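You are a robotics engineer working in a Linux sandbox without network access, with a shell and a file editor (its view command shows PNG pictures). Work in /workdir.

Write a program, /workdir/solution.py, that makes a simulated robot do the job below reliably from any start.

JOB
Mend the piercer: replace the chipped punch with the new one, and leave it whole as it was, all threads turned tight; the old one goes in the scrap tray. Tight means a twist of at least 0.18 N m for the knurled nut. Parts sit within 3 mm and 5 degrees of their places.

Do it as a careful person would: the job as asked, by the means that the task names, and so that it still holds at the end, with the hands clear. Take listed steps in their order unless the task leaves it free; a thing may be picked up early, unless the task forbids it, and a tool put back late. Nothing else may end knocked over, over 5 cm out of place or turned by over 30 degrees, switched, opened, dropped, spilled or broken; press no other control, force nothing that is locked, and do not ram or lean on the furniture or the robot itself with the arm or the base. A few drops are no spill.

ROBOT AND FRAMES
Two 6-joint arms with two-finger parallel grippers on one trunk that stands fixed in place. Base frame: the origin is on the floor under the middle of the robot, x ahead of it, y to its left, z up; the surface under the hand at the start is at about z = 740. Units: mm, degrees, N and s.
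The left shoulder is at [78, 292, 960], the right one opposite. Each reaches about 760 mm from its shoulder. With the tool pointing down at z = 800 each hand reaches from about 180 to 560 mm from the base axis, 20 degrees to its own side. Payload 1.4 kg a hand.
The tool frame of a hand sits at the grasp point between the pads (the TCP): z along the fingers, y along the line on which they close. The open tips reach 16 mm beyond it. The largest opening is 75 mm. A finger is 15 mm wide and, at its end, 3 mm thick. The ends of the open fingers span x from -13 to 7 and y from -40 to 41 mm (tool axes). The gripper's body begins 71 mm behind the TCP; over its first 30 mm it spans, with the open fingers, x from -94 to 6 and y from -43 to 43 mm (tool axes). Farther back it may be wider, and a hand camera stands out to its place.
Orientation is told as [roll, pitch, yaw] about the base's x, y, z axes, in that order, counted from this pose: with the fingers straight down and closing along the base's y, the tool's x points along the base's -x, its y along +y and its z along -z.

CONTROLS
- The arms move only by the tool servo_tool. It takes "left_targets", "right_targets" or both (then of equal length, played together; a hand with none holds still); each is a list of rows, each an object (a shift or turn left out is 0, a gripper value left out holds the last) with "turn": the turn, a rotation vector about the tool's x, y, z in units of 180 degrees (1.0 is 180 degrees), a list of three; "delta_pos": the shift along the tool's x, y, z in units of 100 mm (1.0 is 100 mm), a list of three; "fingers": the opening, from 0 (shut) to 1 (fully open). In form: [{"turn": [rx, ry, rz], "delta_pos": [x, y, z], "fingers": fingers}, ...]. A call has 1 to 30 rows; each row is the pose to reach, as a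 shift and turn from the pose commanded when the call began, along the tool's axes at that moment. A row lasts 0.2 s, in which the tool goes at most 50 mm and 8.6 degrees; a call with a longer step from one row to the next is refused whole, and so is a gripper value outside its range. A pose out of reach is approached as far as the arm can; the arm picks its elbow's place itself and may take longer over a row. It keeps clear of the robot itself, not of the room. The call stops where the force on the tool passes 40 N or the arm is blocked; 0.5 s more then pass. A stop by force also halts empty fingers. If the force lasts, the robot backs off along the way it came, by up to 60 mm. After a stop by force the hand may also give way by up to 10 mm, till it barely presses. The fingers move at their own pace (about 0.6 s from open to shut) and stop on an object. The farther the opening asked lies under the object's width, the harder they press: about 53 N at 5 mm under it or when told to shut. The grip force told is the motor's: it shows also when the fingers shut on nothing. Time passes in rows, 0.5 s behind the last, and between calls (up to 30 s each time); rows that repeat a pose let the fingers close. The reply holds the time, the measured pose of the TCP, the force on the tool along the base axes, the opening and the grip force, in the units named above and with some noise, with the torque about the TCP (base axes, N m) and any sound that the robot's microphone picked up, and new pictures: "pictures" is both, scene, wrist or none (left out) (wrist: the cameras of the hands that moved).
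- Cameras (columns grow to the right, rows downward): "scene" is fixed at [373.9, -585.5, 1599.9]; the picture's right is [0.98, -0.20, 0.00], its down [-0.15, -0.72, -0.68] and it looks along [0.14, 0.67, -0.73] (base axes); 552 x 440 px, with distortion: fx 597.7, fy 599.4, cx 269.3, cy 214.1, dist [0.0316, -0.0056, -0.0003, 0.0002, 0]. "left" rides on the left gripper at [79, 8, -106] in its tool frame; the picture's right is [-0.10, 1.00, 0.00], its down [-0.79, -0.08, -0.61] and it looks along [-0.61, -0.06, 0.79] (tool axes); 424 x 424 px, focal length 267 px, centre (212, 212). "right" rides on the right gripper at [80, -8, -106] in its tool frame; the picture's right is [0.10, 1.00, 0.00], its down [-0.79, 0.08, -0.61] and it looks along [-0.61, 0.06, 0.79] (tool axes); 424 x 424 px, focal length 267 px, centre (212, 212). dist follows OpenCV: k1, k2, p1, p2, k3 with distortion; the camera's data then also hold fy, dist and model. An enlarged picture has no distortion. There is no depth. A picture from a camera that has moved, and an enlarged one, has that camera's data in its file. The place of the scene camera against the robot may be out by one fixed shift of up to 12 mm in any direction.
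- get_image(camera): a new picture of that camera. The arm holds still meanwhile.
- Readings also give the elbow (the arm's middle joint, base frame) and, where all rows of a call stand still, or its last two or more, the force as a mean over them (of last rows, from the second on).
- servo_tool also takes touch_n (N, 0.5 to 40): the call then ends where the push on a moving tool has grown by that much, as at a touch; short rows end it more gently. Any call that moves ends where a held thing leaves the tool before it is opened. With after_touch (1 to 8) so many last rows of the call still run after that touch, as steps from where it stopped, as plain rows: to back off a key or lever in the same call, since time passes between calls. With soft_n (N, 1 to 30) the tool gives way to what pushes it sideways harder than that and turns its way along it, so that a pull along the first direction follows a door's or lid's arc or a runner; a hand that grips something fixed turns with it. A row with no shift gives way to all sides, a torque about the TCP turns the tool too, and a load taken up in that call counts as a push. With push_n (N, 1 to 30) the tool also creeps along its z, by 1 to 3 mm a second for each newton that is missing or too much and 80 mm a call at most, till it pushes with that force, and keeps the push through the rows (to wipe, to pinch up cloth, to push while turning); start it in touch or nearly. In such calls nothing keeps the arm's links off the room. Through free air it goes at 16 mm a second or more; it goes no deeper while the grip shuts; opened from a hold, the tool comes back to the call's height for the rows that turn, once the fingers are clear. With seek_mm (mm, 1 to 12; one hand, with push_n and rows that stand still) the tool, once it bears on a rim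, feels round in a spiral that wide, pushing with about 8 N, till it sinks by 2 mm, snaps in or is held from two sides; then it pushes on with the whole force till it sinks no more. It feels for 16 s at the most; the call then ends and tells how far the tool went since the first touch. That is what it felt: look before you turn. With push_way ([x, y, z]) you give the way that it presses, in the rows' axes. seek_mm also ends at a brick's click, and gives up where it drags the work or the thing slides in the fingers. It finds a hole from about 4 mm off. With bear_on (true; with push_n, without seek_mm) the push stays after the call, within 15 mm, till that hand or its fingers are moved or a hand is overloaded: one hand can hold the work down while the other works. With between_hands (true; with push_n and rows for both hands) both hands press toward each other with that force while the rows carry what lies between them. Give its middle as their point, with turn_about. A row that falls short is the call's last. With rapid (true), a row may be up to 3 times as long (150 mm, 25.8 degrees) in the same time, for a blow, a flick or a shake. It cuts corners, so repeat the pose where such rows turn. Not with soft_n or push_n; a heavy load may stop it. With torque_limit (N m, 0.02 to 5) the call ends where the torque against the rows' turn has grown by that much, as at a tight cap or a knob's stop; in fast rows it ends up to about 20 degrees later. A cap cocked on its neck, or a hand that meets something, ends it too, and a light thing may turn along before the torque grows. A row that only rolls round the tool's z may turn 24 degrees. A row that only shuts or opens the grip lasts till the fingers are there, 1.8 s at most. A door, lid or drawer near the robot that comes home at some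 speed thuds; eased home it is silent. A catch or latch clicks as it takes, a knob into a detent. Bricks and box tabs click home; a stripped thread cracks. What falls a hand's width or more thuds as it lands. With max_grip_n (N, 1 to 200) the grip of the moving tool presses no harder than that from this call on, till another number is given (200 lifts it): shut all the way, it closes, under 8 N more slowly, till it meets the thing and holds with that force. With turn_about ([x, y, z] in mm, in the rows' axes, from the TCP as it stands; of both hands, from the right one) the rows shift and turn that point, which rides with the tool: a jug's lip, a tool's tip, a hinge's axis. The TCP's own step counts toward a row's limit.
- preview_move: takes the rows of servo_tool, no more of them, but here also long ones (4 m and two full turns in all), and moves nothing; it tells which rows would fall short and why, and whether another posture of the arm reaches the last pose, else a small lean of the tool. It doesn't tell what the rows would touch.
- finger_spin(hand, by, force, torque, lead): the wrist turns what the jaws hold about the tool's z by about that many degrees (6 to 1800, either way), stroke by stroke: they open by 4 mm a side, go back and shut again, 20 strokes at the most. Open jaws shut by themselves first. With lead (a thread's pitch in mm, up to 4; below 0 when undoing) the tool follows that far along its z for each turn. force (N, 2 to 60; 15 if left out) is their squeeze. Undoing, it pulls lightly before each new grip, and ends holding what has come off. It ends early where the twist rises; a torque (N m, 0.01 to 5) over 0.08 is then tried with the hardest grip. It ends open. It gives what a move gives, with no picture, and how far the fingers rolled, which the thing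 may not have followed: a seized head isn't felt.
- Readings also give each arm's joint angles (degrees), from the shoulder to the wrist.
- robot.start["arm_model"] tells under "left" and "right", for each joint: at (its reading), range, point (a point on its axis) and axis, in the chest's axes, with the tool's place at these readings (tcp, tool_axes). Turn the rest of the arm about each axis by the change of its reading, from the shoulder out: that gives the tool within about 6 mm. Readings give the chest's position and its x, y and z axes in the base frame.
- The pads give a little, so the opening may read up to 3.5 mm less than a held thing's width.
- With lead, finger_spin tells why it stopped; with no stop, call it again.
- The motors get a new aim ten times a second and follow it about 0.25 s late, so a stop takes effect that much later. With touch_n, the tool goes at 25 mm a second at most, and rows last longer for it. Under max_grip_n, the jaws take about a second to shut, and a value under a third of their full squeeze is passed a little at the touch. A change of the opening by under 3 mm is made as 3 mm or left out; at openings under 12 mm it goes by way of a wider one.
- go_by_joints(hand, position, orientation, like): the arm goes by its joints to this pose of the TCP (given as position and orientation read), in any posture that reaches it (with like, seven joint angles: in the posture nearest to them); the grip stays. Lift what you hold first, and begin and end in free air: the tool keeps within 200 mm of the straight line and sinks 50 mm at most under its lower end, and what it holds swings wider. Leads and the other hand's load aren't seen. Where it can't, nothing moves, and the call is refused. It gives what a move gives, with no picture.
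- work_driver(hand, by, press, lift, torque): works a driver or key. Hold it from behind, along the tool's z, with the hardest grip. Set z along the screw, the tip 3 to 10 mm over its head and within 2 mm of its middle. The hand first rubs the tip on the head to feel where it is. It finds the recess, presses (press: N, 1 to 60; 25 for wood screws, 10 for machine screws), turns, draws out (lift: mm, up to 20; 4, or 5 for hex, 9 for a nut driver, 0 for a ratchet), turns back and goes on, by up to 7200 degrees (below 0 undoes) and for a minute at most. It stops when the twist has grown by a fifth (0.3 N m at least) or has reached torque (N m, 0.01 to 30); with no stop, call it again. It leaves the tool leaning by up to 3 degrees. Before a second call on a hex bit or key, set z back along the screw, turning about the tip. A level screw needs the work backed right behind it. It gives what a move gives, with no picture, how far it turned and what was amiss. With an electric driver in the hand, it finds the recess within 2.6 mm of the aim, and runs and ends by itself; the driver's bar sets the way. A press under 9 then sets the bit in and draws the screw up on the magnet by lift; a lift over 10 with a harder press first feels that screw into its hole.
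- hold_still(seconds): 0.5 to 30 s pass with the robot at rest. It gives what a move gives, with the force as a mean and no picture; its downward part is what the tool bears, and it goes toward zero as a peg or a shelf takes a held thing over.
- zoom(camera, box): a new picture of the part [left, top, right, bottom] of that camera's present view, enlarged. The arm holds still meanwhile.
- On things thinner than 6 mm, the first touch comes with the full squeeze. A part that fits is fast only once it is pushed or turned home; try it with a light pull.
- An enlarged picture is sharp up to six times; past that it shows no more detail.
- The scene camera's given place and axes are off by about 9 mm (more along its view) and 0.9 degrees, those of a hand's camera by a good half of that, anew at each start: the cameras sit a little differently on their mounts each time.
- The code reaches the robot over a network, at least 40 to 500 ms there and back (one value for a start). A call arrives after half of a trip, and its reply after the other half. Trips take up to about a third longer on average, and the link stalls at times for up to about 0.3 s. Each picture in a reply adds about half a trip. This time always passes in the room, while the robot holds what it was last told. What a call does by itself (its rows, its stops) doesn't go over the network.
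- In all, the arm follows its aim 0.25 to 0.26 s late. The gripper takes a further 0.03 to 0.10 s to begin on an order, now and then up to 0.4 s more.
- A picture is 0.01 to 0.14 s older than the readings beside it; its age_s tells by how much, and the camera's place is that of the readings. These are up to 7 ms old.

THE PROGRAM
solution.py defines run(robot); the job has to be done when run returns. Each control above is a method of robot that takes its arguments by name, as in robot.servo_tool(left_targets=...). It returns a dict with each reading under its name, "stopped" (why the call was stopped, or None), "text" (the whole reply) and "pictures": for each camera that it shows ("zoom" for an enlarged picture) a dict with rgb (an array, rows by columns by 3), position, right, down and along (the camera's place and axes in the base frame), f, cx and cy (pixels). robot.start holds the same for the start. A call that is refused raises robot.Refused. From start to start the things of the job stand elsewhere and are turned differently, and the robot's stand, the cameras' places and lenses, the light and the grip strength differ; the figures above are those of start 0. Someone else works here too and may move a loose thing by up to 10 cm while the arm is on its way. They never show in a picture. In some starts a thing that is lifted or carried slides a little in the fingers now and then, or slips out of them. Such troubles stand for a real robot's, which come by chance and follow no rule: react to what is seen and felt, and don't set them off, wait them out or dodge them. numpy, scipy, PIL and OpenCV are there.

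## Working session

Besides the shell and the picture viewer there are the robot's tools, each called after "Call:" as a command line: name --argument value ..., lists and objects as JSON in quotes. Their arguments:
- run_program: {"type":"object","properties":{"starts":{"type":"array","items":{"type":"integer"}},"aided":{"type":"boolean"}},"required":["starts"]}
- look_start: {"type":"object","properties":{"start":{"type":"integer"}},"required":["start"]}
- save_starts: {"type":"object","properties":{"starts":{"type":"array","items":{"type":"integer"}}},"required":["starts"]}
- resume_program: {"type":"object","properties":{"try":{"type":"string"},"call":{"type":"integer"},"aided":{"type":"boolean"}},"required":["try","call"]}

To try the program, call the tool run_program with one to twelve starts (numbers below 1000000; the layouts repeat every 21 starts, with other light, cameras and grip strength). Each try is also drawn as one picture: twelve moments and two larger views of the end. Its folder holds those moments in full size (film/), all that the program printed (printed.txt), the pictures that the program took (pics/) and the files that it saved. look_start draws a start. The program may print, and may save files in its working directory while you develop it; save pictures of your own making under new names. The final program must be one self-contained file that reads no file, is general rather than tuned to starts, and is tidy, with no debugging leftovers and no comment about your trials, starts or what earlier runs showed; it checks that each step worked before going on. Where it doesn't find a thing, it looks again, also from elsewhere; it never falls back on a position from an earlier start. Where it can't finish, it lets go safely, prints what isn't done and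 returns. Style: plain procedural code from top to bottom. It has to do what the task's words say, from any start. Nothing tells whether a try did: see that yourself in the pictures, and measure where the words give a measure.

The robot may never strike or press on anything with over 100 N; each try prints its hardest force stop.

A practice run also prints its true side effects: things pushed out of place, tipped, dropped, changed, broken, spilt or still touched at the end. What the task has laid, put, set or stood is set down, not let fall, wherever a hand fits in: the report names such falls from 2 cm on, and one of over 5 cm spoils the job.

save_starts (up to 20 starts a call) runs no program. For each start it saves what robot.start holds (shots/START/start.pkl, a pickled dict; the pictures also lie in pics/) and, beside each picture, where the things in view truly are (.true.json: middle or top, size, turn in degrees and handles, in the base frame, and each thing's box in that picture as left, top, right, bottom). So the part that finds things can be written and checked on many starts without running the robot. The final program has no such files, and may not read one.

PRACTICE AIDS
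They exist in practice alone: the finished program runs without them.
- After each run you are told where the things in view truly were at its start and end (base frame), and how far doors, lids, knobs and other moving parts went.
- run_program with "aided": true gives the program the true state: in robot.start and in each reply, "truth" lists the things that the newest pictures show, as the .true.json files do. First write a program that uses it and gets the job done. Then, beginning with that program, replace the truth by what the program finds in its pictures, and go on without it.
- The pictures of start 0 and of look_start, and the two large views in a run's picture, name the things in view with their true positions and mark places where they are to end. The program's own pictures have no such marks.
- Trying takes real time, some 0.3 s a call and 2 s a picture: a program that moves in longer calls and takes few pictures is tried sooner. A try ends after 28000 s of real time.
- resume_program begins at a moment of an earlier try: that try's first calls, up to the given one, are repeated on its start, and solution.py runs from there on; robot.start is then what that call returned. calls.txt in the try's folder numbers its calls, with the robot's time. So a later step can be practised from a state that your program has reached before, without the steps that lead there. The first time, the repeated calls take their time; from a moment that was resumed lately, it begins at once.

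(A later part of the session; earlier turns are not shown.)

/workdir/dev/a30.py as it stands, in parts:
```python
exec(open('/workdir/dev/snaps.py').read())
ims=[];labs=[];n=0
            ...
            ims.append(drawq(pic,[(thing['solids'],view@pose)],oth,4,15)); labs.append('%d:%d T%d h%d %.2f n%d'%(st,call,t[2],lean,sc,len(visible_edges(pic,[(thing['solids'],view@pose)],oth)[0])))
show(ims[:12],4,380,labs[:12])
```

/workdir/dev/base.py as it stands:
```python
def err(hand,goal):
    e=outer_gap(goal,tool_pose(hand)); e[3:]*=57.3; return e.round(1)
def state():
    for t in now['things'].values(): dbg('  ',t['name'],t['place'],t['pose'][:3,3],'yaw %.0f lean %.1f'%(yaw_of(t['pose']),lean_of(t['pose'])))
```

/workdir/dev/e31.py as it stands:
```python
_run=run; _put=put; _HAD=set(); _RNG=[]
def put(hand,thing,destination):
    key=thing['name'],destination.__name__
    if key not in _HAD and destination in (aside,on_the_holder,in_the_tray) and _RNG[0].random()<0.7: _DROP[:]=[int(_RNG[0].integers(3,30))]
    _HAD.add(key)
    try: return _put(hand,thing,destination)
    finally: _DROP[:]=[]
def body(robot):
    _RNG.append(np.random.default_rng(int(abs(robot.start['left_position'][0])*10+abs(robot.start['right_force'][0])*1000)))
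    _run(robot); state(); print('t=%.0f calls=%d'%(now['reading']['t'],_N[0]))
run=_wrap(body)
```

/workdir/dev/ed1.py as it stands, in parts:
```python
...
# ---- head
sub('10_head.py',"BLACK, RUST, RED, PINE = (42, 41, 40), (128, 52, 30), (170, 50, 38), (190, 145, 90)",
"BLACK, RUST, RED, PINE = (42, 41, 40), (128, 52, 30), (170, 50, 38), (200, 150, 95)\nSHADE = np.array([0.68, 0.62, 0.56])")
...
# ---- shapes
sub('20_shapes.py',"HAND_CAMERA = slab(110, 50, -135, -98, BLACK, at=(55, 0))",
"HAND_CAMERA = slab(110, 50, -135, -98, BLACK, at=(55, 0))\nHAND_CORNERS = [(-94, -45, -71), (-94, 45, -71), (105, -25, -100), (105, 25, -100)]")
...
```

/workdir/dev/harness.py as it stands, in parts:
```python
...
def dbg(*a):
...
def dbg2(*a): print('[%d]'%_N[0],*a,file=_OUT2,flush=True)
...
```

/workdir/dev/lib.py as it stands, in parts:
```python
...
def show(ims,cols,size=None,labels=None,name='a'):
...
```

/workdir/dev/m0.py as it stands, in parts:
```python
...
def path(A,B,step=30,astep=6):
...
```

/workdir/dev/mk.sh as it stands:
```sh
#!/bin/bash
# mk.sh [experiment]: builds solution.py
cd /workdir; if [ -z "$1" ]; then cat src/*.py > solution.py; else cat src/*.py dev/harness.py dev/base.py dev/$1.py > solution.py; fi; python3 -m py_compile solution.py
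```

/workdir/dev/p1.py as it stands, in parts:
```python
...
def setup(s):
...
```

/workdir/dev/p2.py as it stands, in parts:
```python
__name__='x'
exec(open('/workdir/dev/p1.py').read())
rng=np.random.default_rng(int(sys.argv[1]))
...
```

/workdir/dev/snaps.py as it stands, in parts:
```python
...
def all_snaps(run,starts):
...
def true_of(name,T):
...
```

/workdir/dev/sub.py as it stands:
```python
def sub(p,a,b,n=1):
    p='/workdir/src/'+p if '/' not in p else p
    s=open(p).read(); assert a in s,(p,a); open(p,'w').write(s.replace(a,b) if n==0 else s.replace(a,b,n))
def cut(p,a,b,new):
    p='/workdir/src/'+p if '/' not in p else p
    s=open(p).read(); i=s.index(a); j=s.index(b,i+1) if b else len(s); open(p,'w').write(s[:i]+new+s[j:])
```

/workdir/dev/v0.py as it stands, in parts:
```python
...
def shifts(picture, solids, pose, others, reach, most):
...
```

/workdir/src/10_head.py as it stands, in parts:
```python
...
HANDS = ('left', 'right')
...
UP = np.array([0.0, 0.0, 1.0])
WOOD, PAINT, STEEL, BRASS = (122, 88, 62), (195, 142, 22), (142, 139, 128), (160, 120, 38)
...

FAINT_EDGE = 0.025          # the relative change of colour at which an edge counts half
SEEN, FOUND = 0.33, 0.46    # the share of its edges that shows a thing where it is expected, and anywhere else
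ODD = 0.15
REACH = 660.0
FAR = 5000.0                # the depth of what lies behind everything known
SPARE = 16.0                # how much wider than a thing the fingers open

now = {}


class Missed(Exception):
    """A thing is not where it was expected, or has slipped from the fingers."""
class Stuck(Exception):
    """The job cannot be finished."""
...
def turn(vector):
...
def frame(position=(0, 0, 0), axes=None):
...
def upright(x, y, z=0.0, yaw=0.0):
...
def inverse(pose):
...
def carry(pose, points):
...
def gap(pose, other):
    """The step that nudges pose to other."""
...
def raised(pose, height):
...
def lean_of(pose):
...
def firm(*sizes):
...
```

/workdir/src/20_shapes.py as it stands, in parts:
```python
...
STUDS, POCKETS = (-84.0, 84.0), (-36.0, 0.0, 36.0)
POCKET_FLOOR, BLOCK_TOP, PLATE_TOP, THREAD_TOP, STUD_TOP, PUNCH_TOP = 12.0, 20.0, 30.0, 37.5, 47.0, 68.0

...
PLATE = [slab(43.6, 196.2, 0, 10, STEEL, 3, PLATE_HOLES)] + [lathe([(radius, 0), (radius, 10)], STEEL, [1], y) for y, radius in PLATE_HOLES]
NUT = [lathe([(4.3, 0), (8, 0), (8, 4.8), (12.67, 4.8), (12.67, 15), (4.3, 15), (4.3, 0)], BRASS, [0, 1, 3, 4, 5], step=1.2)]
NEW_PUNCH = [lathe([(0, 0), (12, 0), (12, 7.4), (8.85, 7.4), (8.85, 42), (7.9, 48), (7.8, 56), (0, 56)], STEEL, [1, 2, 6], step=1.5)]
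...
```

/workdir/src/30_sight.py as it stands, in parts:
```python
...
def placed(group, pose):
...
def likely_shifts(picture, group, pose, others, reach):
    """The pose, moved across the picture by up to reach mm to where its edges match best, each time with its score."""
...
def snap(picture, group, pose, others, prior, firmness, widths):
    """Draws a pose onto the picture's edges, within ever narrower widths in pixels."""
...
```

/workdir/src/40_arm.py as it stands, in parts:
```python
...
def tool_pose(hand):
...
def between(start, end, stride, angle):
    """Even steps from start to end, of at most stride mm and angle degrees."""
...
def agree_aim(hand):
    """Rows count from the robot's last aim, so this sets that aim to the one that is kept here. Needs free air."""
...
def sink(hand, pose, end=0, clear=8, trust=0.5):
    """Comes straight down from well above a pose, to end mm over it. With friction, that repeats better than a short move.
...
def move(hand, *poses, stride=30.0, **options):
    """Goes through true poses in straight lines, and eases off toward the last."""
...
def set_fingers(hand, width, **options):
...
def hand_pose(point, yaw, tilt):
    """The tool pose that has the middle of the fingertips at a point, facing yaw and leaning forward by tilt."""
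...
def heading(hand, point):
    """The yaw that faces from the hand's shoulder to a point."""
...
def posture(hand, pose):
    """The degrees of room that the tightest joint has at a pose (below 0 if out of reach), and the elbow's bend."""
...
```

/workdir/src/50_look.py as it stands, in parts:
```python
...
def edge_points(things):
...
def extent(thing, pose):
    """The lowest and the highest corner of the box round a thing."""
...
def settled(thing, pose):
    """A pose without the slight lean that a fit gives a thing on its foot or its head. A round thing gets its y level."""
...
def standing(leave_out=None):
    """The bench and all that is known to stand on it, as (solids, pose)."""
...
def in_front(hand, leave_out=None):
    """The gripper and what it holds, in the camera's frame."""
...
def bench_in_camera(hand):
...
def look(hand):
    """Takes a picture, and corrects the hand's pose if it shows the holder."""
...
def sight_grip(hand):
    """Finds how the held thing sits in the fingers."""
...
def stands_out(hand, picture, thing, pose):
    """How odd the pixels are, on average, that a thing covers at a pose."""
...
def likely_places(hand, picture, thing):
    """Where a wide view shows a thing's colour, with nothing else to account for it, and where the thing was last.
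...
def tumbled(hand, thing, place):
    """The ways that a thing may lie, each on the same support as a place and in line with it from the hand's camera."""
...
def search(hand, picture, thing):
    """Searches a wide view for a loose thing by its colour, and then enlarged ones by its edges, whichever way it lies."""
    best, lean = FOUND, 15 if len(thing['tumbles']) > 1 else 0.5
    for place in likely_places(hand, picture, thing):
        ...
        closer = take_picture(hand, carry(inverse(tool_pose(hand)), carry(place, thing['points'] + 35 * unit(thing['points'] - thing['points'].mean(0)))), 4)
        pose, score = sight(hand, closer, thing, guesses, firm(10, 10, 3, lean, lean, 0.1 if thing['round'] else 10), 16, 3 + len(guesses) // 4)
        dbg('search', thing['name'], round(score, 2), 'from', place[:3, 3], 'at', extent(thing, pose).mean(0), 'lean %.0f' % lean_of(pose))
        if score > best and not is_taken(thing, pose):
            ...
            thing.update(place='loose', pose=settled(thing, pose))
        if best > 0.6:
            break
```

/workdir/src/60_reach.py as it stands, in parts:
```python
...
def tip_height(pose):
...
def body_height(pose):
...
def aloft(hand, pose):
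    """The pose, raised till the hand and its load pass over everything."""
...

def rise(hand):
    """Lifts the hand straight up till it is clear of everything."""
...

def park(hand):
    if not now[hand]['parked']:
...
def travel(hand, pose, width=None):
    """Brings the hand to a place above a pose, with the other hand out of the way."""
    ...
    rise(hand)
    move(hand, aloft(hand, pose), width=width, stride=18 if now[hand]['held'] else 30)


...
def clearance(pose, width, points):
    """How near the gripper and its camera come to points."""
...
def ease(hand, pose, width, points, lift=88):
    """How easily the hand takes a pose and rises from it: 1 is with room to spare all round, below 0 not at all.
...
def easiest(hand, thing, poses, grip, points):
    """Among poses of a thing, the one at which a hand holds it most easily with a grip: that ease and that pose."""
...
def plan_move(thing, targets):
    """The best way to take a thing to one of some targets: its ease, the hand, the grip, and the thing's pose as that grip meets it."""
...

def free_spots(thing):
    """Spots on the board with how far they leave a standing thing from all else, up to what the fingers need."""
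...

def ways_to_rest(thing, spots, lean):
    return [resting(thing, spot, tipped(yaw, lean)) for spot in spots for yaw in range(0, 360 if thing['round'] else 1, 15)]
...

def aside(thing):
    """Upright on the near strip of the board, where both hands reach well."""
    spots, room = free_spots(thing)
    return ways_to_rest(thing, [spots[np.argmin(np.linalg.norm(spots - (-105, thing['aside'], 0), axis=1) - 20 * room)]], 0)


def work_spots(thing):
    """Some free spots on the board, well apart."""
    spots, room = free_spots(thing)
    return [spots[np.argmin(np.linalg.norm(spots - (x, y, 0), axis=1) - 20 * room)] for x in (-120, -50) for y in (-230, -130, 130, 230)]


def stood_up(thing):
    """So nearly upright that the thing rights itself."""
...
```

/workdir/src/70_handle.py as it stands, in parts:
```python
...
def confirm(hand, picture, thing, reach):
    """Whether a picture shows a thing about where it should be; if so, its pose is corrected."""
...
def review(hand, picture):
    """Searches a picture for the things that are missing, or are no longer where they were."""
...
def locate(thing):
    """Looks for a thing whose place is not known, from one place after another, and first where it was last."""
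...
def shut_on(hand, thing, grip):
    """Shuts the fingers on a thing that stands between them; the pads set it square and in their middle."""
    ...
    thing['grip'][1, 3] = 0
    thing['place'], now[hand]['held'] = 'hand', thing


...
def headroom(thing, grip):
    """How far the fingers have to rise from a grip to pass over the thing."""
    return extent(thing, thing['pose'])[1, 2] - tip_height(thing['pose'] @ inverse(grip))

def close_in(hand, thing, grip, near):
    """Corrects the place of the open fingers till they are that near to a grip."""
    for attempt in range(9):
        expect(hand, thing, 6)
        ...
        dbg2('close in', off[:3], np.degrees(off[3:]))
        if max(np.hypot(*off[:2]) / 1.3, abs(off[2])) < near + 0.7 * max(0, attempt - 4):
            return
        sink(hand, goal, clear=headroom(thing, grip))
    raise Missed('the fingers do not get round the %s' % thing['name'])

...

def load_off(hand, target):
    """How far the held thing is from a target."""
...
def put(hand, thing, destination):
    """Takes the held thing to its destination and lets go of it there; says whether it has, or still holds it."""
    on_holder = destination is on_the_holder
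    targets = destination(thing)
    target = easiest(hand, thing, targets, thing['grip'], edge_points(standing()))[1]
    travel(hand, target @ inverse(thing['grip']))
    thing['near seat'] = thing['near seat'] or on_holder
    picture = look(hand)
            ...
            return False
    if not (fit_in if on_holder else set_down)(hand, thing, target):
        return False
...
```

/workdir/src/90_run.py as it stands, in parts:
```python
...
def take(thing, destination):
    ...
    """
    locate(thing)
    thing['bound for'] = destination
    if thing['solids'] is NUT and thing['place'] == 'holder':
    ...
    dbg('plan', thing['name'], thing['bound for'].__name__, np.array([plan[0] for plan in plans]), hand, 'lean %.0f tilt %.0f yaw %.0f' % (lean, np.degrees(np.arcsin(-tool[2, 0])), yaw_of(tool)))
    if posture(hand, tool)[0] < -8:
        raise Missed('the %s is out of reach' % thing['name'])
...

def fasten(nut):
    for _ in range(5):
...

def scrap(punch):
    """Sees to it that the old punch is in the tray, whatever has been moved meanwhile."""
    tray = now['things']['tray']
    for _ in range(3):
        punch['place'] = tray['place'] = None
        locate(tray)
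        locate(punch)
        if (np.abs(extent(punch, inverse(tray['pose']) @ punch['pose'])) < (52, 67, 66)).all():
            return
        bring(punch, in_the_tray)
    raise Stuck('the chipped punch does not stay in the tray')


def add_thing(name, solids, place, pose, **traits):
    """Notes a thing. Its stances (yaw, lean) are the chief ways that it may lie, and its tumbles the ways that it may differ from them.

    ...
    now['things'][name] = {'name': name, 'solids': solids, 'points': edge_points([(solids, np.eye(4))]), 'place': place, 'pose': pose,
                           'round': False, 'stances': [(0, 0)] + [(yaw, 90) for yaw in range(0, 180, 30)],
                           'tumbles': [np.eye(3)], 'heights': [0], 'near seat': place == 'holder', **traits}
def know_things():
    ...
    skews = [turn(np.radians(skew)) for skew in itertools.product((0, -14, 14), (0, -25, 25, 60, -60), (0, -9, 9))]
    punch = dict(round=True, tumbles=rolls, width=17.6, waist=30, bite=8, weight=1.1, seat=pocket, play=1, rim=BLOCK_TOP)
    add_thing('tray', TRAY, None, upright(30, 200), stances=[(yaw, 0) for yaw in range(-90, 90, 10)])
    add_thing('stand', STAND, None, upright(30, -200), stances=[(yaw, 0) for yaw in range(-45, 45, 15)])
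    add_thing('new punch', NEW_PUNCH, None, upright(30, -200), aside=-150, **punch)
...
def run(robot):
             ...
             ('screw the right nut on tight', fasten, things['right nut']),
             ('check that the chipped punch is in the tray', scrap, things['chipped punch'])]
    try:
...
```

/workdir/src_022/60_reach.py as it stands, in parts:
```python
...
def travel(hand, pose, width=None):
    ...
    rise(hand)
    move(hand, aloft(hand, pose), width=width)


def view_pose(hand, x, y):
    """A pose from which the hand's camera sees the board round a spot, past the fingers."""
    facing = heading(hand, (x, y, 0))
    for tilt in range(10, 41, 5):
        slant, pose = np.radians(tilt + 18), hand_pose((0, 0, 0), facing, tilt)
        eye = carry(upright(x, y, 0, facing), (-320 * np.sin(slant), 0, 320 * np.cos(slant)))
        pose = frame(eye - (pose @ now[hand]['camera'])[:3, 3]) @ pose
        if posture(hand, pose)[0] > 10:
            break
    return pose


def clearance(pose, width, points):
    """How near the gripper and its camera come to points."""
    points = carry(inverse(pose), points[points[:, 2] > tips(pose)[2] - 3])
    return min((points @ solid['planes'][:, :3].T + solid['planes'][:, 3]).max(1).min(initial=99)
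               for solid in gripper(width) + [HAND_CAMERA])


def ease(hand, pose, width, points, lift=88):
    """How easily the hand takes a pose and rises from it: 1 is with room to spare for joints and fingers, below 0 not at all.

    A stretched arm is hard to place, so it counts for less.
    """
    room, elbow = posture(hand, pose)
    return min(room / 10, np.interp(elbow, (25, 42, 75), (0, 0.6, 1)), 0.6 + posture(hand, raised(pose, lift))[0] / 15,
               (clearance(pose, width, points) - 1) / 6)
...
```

View /workdir/mine/a.png

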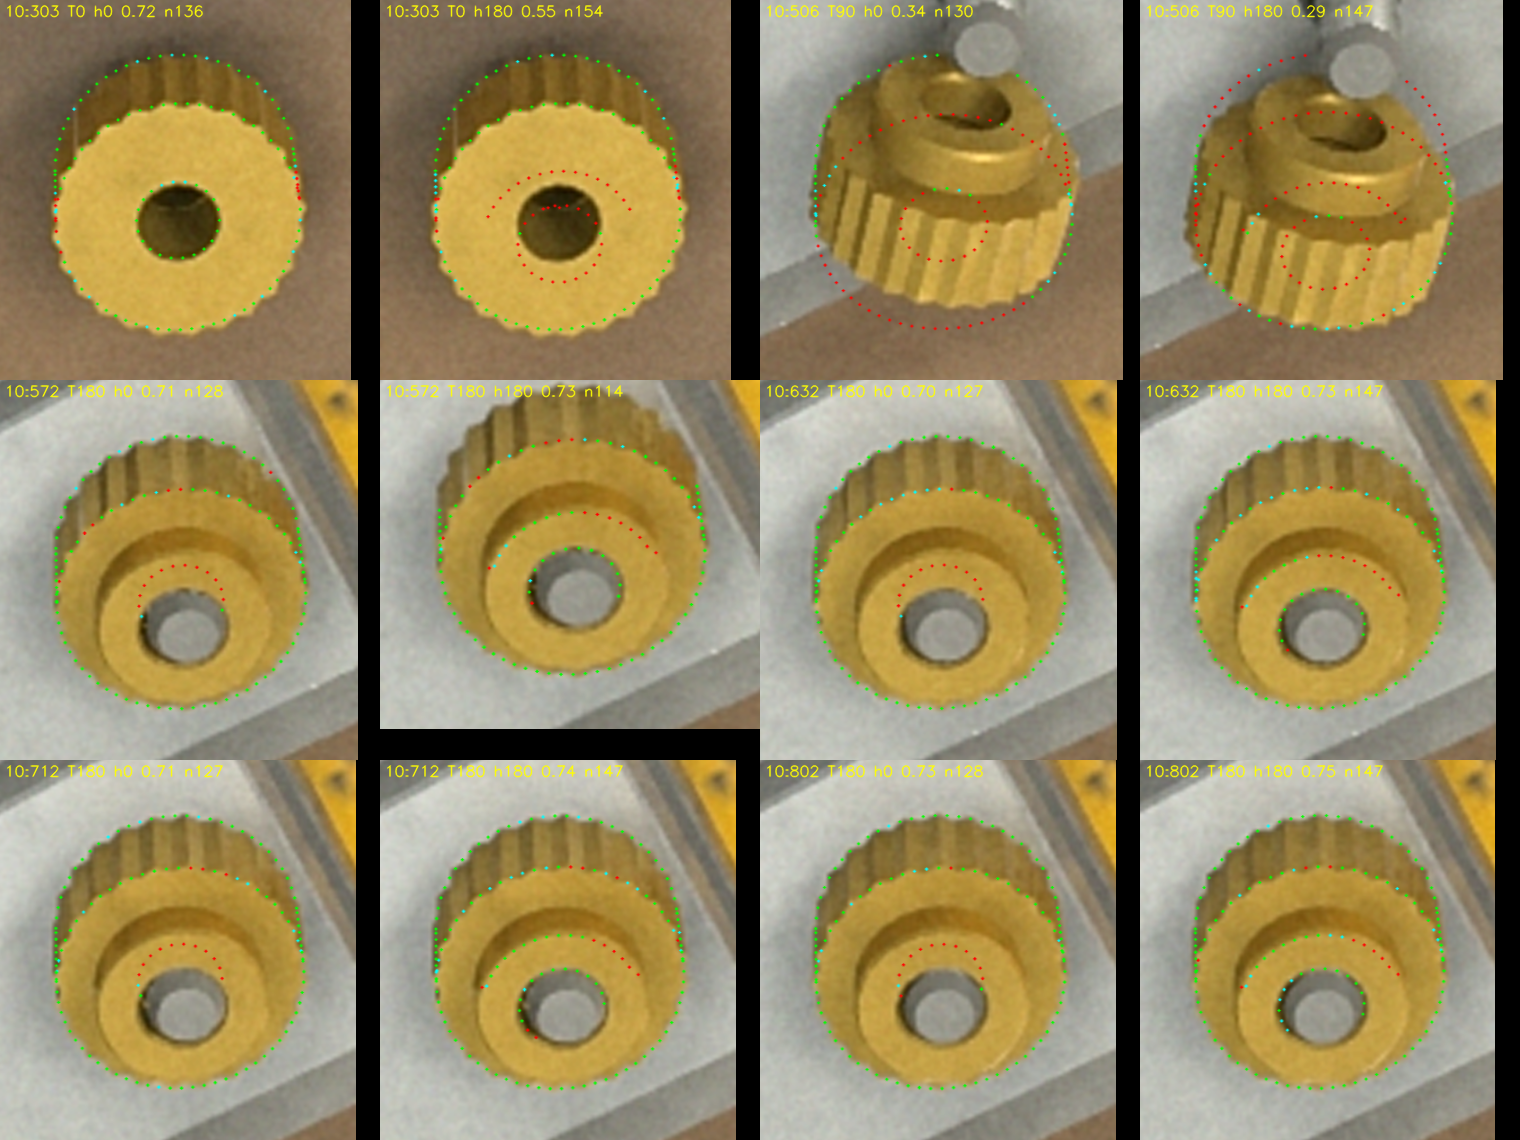

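```bash
cd /workdir && python3 - <<'E'
import sys; sys.path.insert(0,'/workdir/dev')
from sub import *
sub('20_shapes.py',"[(4.3, 0), (8, 0), (8, 4.8), (12.67, 4.8), (12.67, 15), (4.3, 15), (4.3, 0)], BRASS, [0, 1, 3, 4, 5]","[(4.45, 0), (8.35, 0), (8.35, 4.8), (12.67, 4.8), (12.67, 15), (4.3, 15), (4.45, 0)], BRASS, range(6)")
sub('50_look.py',"best, lean = FOUND, 15","best, lean = thing['least'], 15")
sub('50_look.py',"        dbg('search', thing['name'], round(score, 2)","        score *= stands_out(hand, closer, thing, pose)\n        dbg('search', thing['name'], round(score, 2)")
sub('50_look.py',"if best > 0.6:","if best > 1.3 * thing['least']:")
sub('90_run.py',"'round': False,","'round': False, 'least': 0.4,")
sub('90_run.py',"punch = dict(round=True,","punch = dict(round=True, least=0.23,")
sub('90_run.py',"upright(30, -200), stances","upright(30, -200), least=0.23, stances")
E
python3 dev/a30.py; python3 - <<'E'
exec(open('/workdir/dev/a30.py').read().replace('show(ims','print(labs);0 and show(ims'))
E
python3 dev/a29.py nut 10 13
```

```text
['10:303 T0 h0 0.72 n136', '10:303 T0 h180 0.48 n179', '10:506 T90 h0 0.34 n130', '10:506 T90 h180 0.27 n169', '10:572 T180 h0 0.71 n128', '10:572 T180 h180 0.72 n171', '10:632 T180 h0 0.70 n127', '10:632 T180 h180 0.73 n171', '10:712 T180 h0 0.71 n127', '10:712 T180 h180 0.73 n172', '10:802 T180 h0 0.73 n128', '10:802 T180 h180 0.74 n171']
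('left nut', 'T') 0.72|0.82(d1 l1/0) 0.63|0.84(d4 l91/90) 0.71|0.84(d5 l1/180) 0.74|0.81(d7 l35/180) 0.70|0.81(d2 l1/0) 0.67|0.82(d3 l1/0)
('right nut', 'F') 0.68|0.77
('right nut', 'T') 0.75|0.80(d3 l1/0)
```

```bash
cd /workdir && cat > dev/a31.py <<'E'
exec(open('/workdir/dev/snaps.py').read())
for st,call,name,s,T,L in all_snaps('024',[10]):
    if call not in (572,632): continue
    hand,thing=s['hand'],now['things'][name]; t=true_of(name,T)
    f=[f for f in L['fits'] if f['call']==call+2][0]; pic=f['picture']; view=bench_in_camera(hand)
    place=likely_places(hand,s['picture'],thing)[0]; G=tumbled(hand,thing,place); print(t,extent(thing,place))
    oth=in_front(hand)+placed(standing(thing),view); grp=[(thing['solids'],np.eye(4))]
    S=sorted([(sc,k,p) for k,g in enumerate(G) for sc,p in likely_shifts(pic,grp,view@g,oth,16)],key=lambda x:-x[0])
    for r,(sc,k,p) in enumerate(S[:40]):
        if r<13 or k<2:
            g=snap(pic,grp,p,oth,view@G[k],firm(10,10,3,15,15,.1),(6,4,2.5,1.5,1.0)); print(r,'%.2f'%sc,k,'%.0f>%.0f'%(lean_of(G[k]),lean_of(inverse(view)@g['pose'])),'%.2f %d'%(g['score'],g['count']),end=' | ')
    print()
E
python3 dev/a31.py
```

```text
(array([-1., 83., 38.]), 66.0, 180) [[-12.76  73.4   29.89]
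 [  2.24  98.72  55.23]]
0 0.70 31 50>30 0.36 136 | 1 0.70 25 50>49 0.61 111 | 2 0.69 0 0>1 0.71 128 | 3 0.69 24 50>35 0.37 138 | 4 0.68 27 50>35 0.69 128 | 5 0.68 30 50>42 0.50 116 | 6 0.68 28 50>33 0.56 130 | 7 0.67 29 50>50 0.58 111 | 8 0.67 23 50>30 0.38 134 | 9 0.67 26 50>53 0.52 117 | 10 0.65 1 180>180 0.72 171 | 11 0.65 22 50>30 0.42 134 | 12 0.64 33 50>28 0.46 135 | 
(array([-1., 83., 38.]), 62.0, 180) [[-14.04  72.73  29.89]
 [  0.96  98.06  55.23]]
0 0.71 30 50>42 0.50 116 | 1 0.71 24 50>38 0.45 128 | 2 0.70 25 50>48 0.59 112 | 3 0.69 27 50>35 0.65 122 | 4 0.69 23 50>31 0.40 133 | 5 0.68 29 50>50 0.57 113 | 6 0.68 28 50>35 0.50 131 | 7 0.68 26 50>57 0.48 130 | 8 0.67 0 0>1 0.70 127 | 9 0.67 31 50>30 0.38 137 | 10 0.66 22 50>30 0.44 134 | 11 0.64 32 50>28 0.42 134 | 12 0.64 33 50>27 0.48 133 | 13 0.64 1 180>179 0.73 171 | 
```

```bash
cd /workdir && python3 - <<'E'
import sys; sys.path.insert(0,'/workdir/dev')
from sub import *
sub('50_look.py',"16, 3 + len(guesses) // 4)","16, 3 + len(guesses) // 2)")
cut('60_reach.py','def rise(hand)','def park','''def rise(hand, goal=None):
    """Lifts the hand straight up to a goal, or else till it is clear of everything."""
    goal = aloft(hand, tool_pose(hand)) if goal is None else goal
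    for _ in range(3):
        if goal[2, 3] - tool_pose(hand)[2, 3] > 5:
            move(hand, goal, stride=8)
    if not now[hand]['agreed'] and not now[hand]['held']:
        agree_aim(hand)


''')
sub('60_reach.py',"""    move(hand, aloft(hand, pose), width=width, stride=18 if now[hand]['held'] else 30)
""","""    move(hand, aloft(hand, pose), width=width)


def skimming(thing, pose, points, floor):
    \"\"\"The lowest pose, straight over or under the one given, at which a held thing and the hand safely pass points.\"\"\"
    near = cKDTree(carry(pose, thing['points'])[:, :2]).query(points[:, :2], distance_upper_bound=MARGIN)[0] < MARGIN
    pose = raised(pose, points[near, 2].max(initial=floor) + MARGIN - extent(thing, pose)[0, 2])
    while min(clearance(pose @ inverse(thing['grip']), thing['width'], points), body_height(pose @ inverse(thing['grip']))) < 7:
        pose = raised(pose, 4)
    return pose


def convey(hand, target, floor):
    \"\"\"Carries the held thing to a place over a target. It stays low, so it goes round the holder rather than over it.\"\"\"
    park(HANDS[hand == 'left'])
    thing, points, now[hand]['parked'] = now[hand]['held'], edge_points(standing()), False
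    start, paths = tool_pose(hand) @ thing['grip'], []
    for corners in ([], [start], [target], [start, target]):
        stops = [start] + [frame((LANE - corner[0, 3], 0, 0)) @ corner for corner in corners] + [target]
        path = [start] + [pose for ends in zip(stops, stops[1:]) for pose in between(*ends, 10, 5)]
        paths.append([skimming(thing, pose, points, floor) for pose in path])
    path = min(paths, key=lambda path: sum((extent(thing, pose)[0, 2] + 12) ** 2 for pose in path))
    heights, rows = np.array([pose[2, 3] for pose in path]), np.arange(len(path))
    lifts = (heights - 12 * np.maximum(np.abs(rows[:, None] - rows) - 1, 0)).max(1) - heights
    path = [raised(pose, lift) @ inverse(thing['grip']) for pose, lift in zip(path, lifts)]
    dbg2('convey', [(int(p[0, 3]), int(p[1, 3]), int(extent(thing, p @ thing['grip'])[0, 2])) for p in path[::3]])
    rise(hand, path[0])
    move(hand, *path[1:])
""")
cut('60_reach.py','def free_spots','def ways_to_rest','''def room_round(thing, points, shifts):
    """How far points of a thing, shifted in each of some ways, are from all else on the bench, up to what the fingers need."""
    others = cKDTree(edge_points(standing(thing))[:, :2])
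    return np.minimum(others.query(shifts[:, None, :2] + points[::3, :2])[0].min(1), 35)


def free_spot(thing, x, y):
    """The spot on the board that is nearest to (x, y) and has room for a thing."""
    spots = np.array([(x, y, 0.0) for x in range(-135, 100, 10) for y in range(-240, 241, 10)])
    return spots[np.argmin(np.linalg.norm(spots - (x, y, 0), axis=1) - 20 * room_round(thing, thing['points'], spots))]


''')
cut('60_reach.py','def aside','def stood_up','''def aside(thing):
    """Upright on the near strip of the board, where both hands reach well."""
    return ways_to_rest(thing, [free_spot(thing, -105, thing['aside'])], 0)


def work_spots(thing):
    return [free_spot(thing, x, y) for x in (-120, -50) for y in (-230, -130, 130, 230)]


''')
cut('10_head.py','FAINT_EDGE','now = {}','''FAINT_EDGE = 0.025          # the relative change of colour at which an edge counts half
ODD = 0.15                  # the same for a pixel that differs from the surface expected there
SEEN, FOUND = 0.33, 0.46    # the share of its edges that shows a thing where it is expected, and where it might be
FAR = 5000.0                # the depth of what lies behind everything known
REACH = 660.0               # how far ahead of the robot a hand can take a thing
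SPARE = 16.0                # how much wider than a thing the fingers open
MARGIN = 16.0               # how far a carried thing keeps from all else
LANE = -62.0                # the x at which things pass in front of the holder

''')
sub('70_handle.py',"""    return extent(thing, thing['pose'])[1, 2] - tip_height(thing['pose'] @ inverse(grip))""",
"""    return max(4.0, extent(thing, thing['pose'])[1, 2] - tip_height(thing['pose'] @ inverse(grip)))""")
sub('70_handle.py',"""    for attempt in range(9):""","""    for attempt in range(8):""")
sub('70_handle.py',"""near + 0.7 * max(0, attempt - 4):
            return
        sink(hand, goal, clear=headroom(thing, grip))
    raise""","""near + 0.7 * max(0, attempt - 3):
            return
        sink(hand, goal, clear=headroom(thing, grip))
        if now['reading']['stopped']:
            break
    thing['cramped'] = True
    raise""")
sub('70_handle.py',"def load_off",'''def rake(thing):
    """Drags a thing to where it is easier to take, with the shut fingertips on its middle."""
    box, points = extent(thing, thing['pose']), edge_points(standing(thing))
    ways = np.array([turn(UP * angle) @ (45, 0, 0) for angle in np.radians(range(0, 360, 30))])
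    room = sum(room_round(thing, carry(thing['pose'], thing['points']), share * ways) for share in (0.15, 0.3, 0.6, 1))
    way, top = ways[np.argmax(room - 0.2 * ways[:, 0])], np.r_[box.mean(0)[:2], box[1, 2] + 8]
    tools = [(hand, hand_pose(top, heading(hand, top) + aside, tilt)) for tilt in range(10, 61, 10) for aside in (0, -30, 30, -60, 60) for hand in HANDS]
    hand, tool = max(tools, key=lambda tried: min(0.8, ease(*tried, thing['width'] + SPARE, points)))
    grip = inverse(tool) @ thing['pose']
    dbg('rake', thing['name'], hand, way, 'ease %.2f' % ease(hand, tool, thing['width'] + SPARE, points))
    reach_for(hand, thing, grip)
    set_fingers(hand, 0, max_grip_n=20)
    pressing = raised(thing['pose'] @ inverse(grip), -22)
    move(hand, pressing, stride=3, trust=0)
    move(hand, frame(way) @ pressing, stride=3, trust=0)
    thing.update(pose=frame(way) @ thing['pose'], cramped=False)
    raise Missed('the %s has been raked free' % thing['name'])


def load_off''')
cut('70_handle.py',"    travel(hand, target @ inverse(thing['grip']))","    if not (fit_in if","""    tray = now['things']['tray']
    thing['near seat'] = thing['near seat'] or on_holder
    convey(hand, target, TRAY_TOP if destination is in_the_tray else 0)
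    picture = look(hand)
    sight_grip(hand)
    if not on_holder:
        if destination is in_the_tray and not confirm(hand, picture, tray, 12):
            tray['place'] = None
            return False
        review(hand, picture)
        if min(np.linalg.norm(gap(target, pose)[:3]) for pose in destination(thing)) > 15:
            return False
""")
sub('70_handle.py',"    on_holder = destination is on_the_holder\n    targets = destination(thing)\n    target = easiest(hand, thing, targets, thing['grip'], edge_points(standing()))[1]\n    tray = now['things']['tray']\n",
"    on_holder, tray = destination is on_the_holder, now['things']['tray']\n    target = easiest(hand, thing, destination(thing), thing['grip'], edge_points(standing()))[1]\n")
sub('20_shapes.py',"POCKET_FLOOR, BLOCK_TOP, PLATE_TOP, THREAD_TOP, STUD_TOP, PUNCH_TOP = 12.0, 20.0, 30.0, 37.5, 47.0, 68.0","POCKET_FLOOR, BLOCK_TOP, PLATE_TOP, THREAD_TOP, STUD_TOP, PUNCH_TOP, TRAY_TOP = 12.0, 20.0, 30.0, 37.5, 47.0, 68.0, 24.0")
sub('90_run.py',"""    locate(thing)
    thing['bound for'] = destination""","""    thing['bound for'] = destination""")
cut('90_run.py',"    if posture(hand, tool)[0] < -8:","def fasten",'''    far, cramped = posture(hand, tool)[0] < -4, clearance(tool, thing['width'] + SPARE, edge_points(standing(thing))) < 1
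    if (far or cramped or thing['cramped']) and thing['place'] == 'loose' and np.ptp(extent(thing, thing['pose'])[:, 2]) < 48:
        rake(thing)
    if posture(hand, tool)[0] < -8:
        raise Missed('the %s is out of reach' % thing['name'])
    reach_for(hand, thing, grip)
    shut_on(hand, thing, grip)
    return hand


def lies_in_tray(thing):
    tray = now['things']['tray']
    locate(tray)
    low, high = extent(thing, inverse(tray['pose']) @ thing['pose'])
    return low[2] < 14 and (np.abs(low + high)[:2] / 2 < (45, 60)).all()


def bring(thing, destination):
    """Brings a thing to a destination, and begins anew wherever it is missed or lost."""
    for _ in range(16):
        try:
            locate(thing)
            hand = next((hand for hand in HANDS if now[hand]['held'] is thing), None)
            if not hand and destination is in_the_tray and lies_in_tray(thing):
                return
            if put(hand or take(thing, destination), thing, thing['bound for']) and thing['bound for'] is destination:
                return
        except Missed as trouble:
            dbg('MISSED', trouble)
            thing['place'] = None
    raise Stuck('the %s could not be brought to its place' % thing['name'])


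''')
cut('90_run.py',"def scrap","def add_thing",'''def check_scrap(punch):
    """Looks again that the old punch is in the tray, whatever has been moved meanwhile."""
    for _ in range(3):
        punch['place'] = now['things']['tray']['place'] = None
        locate(now['things']['tray'])
        locate(punch)
        if lies_in_tray(punch):
            return
        bring(punch, in_the_tray)
    raise Stuck('the chipped punch does not stay in the tray')


''')
sub('90_run.py',"scrap, things['chipped punch'])]","check_scrap, things['chipped punch'])]")
sub('90_run.py',"'least': 0.4,","'least': 0.4, 'cramped': False,")
E
cat dev/p1.py | head -40; grep -n "def add_thing" -A12 src/90_run.py
```

```text
exec(open('/workdir/dev/lib.py').read())
import time
def setup(s):
    class R: start=pickle.load(open(f'/workdir/shots/{s}/start.pkl','rb'))
    set_up(R)
    T={t['name']:t for t in json.load(open(f'/workdir/shots/{s}/pics/000_scene.true.json'))['things']}
    h=np.r_[T['retainer plate']['centre'][:2],752]
    for hand in HANDS: now[hand]['bench']=upright(*h)
    for n,m in (('new punch','new punch'),('tray','scrap tray'),('stand','punch stand')):
        if m in T:
            c=T[m].get('centre',T[m].get('top')); now['things'][n].update(place='loose',pose=upright(c[0]-h[0],c[1]-h[1],0,T[m]['yaw']+90 if n!='new punch' else 0))
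    return h
def dbg(*a): print('   ',*a)
def tilt_of(tool): return np.degrees(np.arctan2(-tool[2,0],-tool[2,2]))
def pl(thing,dest,keep=True):
    t=time.time(); value,hand,grip,start=plan_move(thing,dest(thing)); tg=easiest(hand,thing,dest(thing),grip,edge_points(standing(thing)))[1]
    a,b=start@inverse(grip),tg@inverse(grip)
    print('   %-13s %-13s %.2f %s tilt %.0f %.0f yaw %.0f %.0f at %s (%.1fs)'%(thing['name'],dest.__name__,value,hand,tilt_of(a),tilt_of(b),yaw_of(a),yaw_of(b),tg[:2,3].round(),time.time()-t),'elbow %.0f %.0f'%(posture(hand,a)[1],posture(hand,b)[1]))
    if keep: thing.update(pose=settled(thing,tg),place='holder' if dest is on_the_holder else 'loose')
    return value
if __name__=='__main__':
  for s in map(int,sys.argv[1:]):
    print(s,setup(s)); T=now['things']
    for n in ('right nut','left nut'):
        plan_strokes(T[n]); pl(T[n],aside)
    pl(T['plate'],aside); pl(T['chipped punch'],in_the_tray); pl(T['new punch'],on_the_holder); pl(T['plate'],on_the_holder)
    for n in ('left nut','right nut'): pl(T[n],on_the_holder)
79:def add_thing(name, solids, place, pose, **traits):
80-    """Notes a thing. Its stances (yaw, lean) are the chief ways that it may lie, and its tumbles the ways that it may differ from them.
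81-
82-    The fingers take it at its waist and reach past that by the bite.
83-    """
84-    now['things'][name] = {'name': name, 'solids': solids, 'points': edge_points([(solids, np.eye(4))]), 'place': place, 'pose': pose,
85-                           'round': False, 'least': 0.4, 'cramped': False, 'stances': [(0, 0)] + [(yaw, 90) for yaw in range(0, 180, 30)],
86-                           'tumbles': [np.eye(3)], 'heights': [0], 'near seat': place == 'holder', **traits}
87-
88-
89-def know_things():
90-    pocket, block = upright(0, 0, POCKET_FLOOR), upright(0, 0, BLOCK_TOP)
91-    rolls = [tipped(0, 0), tipped(0, 180)] + [tipped(yaw, lean) for lean, step in ((93, 18), (50, 30), (125, 45)) for yaw in range(0, 360, step)]
```

```bash
cd /workdir && python3 - <<'E'
import sys; sys.path.insert(0,'/workdir/dev')
from sub import *
sub('70_handle.py',"    thing['place'], now[hand]['held'] = 'hand', thing\n","    thing['place'], thing['cramped'], now[hand]['held'] = 'hand', False, thing\n")
E
cat > dev/p3.py <<'E'
exec(open('/workdir/dev/p1.py').read().split("if __name__")[0])
park=rise=lambda *a:0
def move(hand,*path): print('      worst posture %.0f'%min(posture(hand,p)[0] for p in path),len(path))
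def dbg2(*a): print('      ',str(a[1]).replace(', ',',').replace('),(',' '))
def cv(thing,dest):
    global tool_pose
    value,hand,grip,start=plan_move(thing,dest(thing)); thing.update(grip=grip,place='hand'); now[hand]['held']=thing
    tg=easiest(hand,thing,dest(thing),grip,edge_points(standing(thing)))[1]; tool_pose=lambda h:start@inverse(grip)
    t=time.time(); print('  ',thing['name'],hand,'%.2f'%value); convey(hand,tg,24 if dest is in_the_tray else 0); now[hand]['held']=None
    thing.update(pose=settled(thing,tg),place='holder' if dest is on_the_holder else 'loose')
    if time.time()-t>2: print('      slow %.1f'%(time.time()-t))
for s in map(int,sys.argv[1:]):
    print(s,setup(s)); T=now['things']
    for n in ('right nut','left nut'): cv(T[n],aside)
    cv(T['plate'],aside); cv(T['chipped punch'],in_the_tray); cv(T['new punch'],on_the_holder); cv(T['plate'],on_the_holder); cv(T['left nut'],on_the_holder)
E
python3 dev/p3.py 0 18
```

```text
0 [501.  70. 752.]
   right nut right 0.86
       [(-6,-88,59 -29,-104,59 -51,-120,46 -74,-136,16 -96,-153,16)]
      worst posture 47 14
   left nut left 0.96
       [(-3,85,59 -26,101,59 -49,117,46 -71,133,16 -94,150,16)]
      worst posture 43 14
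   plate left 0.68
       [(0,5,83 -28,5,83 -57,5,71 -85,5,35)]
      worst posture 26 11
   chipped punch left 0.81
       [(-2,4,65 -29,4,41 -55,4,40 -57,22,40 -45,48,40 -34,74,59 -22,100,59 -11,126,47 0,152,40 12,179,40 24,205,40)]
      worst posture 37 30
   new punch right 0.53
       [(96,-246,16 66,-246,28 36,-246,28 6,-246,28 -23,-246,16 -53,-246,16 -72,-237,16 -72,-210,16 -71,-182,16 -70,-154,16 -68,-126,27 -67,-97,36 -65,-69,35 -63,-40,36 -61,-11,36 -35,-11,36 -8,-11,65)]
      worst posture 32 49
   plate left 0.68
       [(-105,5,16 -76,5,48 -47,5,84 -19,5,84)]
      worst posture 24 11
   left nut left 0.96
       [(-109,161,16 -86,144,16 -63,128,27 -41,112,47 -18,95,59)]
      worst posture 41 14
18 [501.  20. 752.]
   right nut right 0.90
       [(-4,-86,59 -27,-103,59 -49,-119,46 -72,-135,23 -94,-151,16)]
      worst posture 46 14
   left nut left 0.92
       [(-4,86,59 -27,102,59 -50,118,46 -72,134,16 -95,150,16)]
      worst posture 49 14
   plate left 0.63
       [(0,8,83 -28,8,83 -57,8,71 -85,8,35)]
      worst posture 33 11
   chipped punch right 0.44
       [(-11,0,65 18,-5,53 48,-10,40 78,-15,40 109,-19,40)]
      worst posture 32 12
   new punch right 0.72
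       [(-36,-152,16 -42,-125,35 -47,-97,35 -53,-70,35 -58,-42,35 -63,-15,35 -47,-5,35 -21,-5,53)]
      worst posture 30 23
   plate left 0.63
       [(-105,8,16 -76,8,48 -47,8,84 -19,8,84)]
      worst posture 31 11
   left nut left 0.92
       [(-110,161,16 -87,145,16 -65,129,27 -42,113,47 -19,97,59)]
      worst posture 47 14
```

```bash
cd /workdir && sed -i 's/integers(3,30)/integers(3,40)/' dev/e31.py && dev/mk.sh e31
```

```text
(no output)
```

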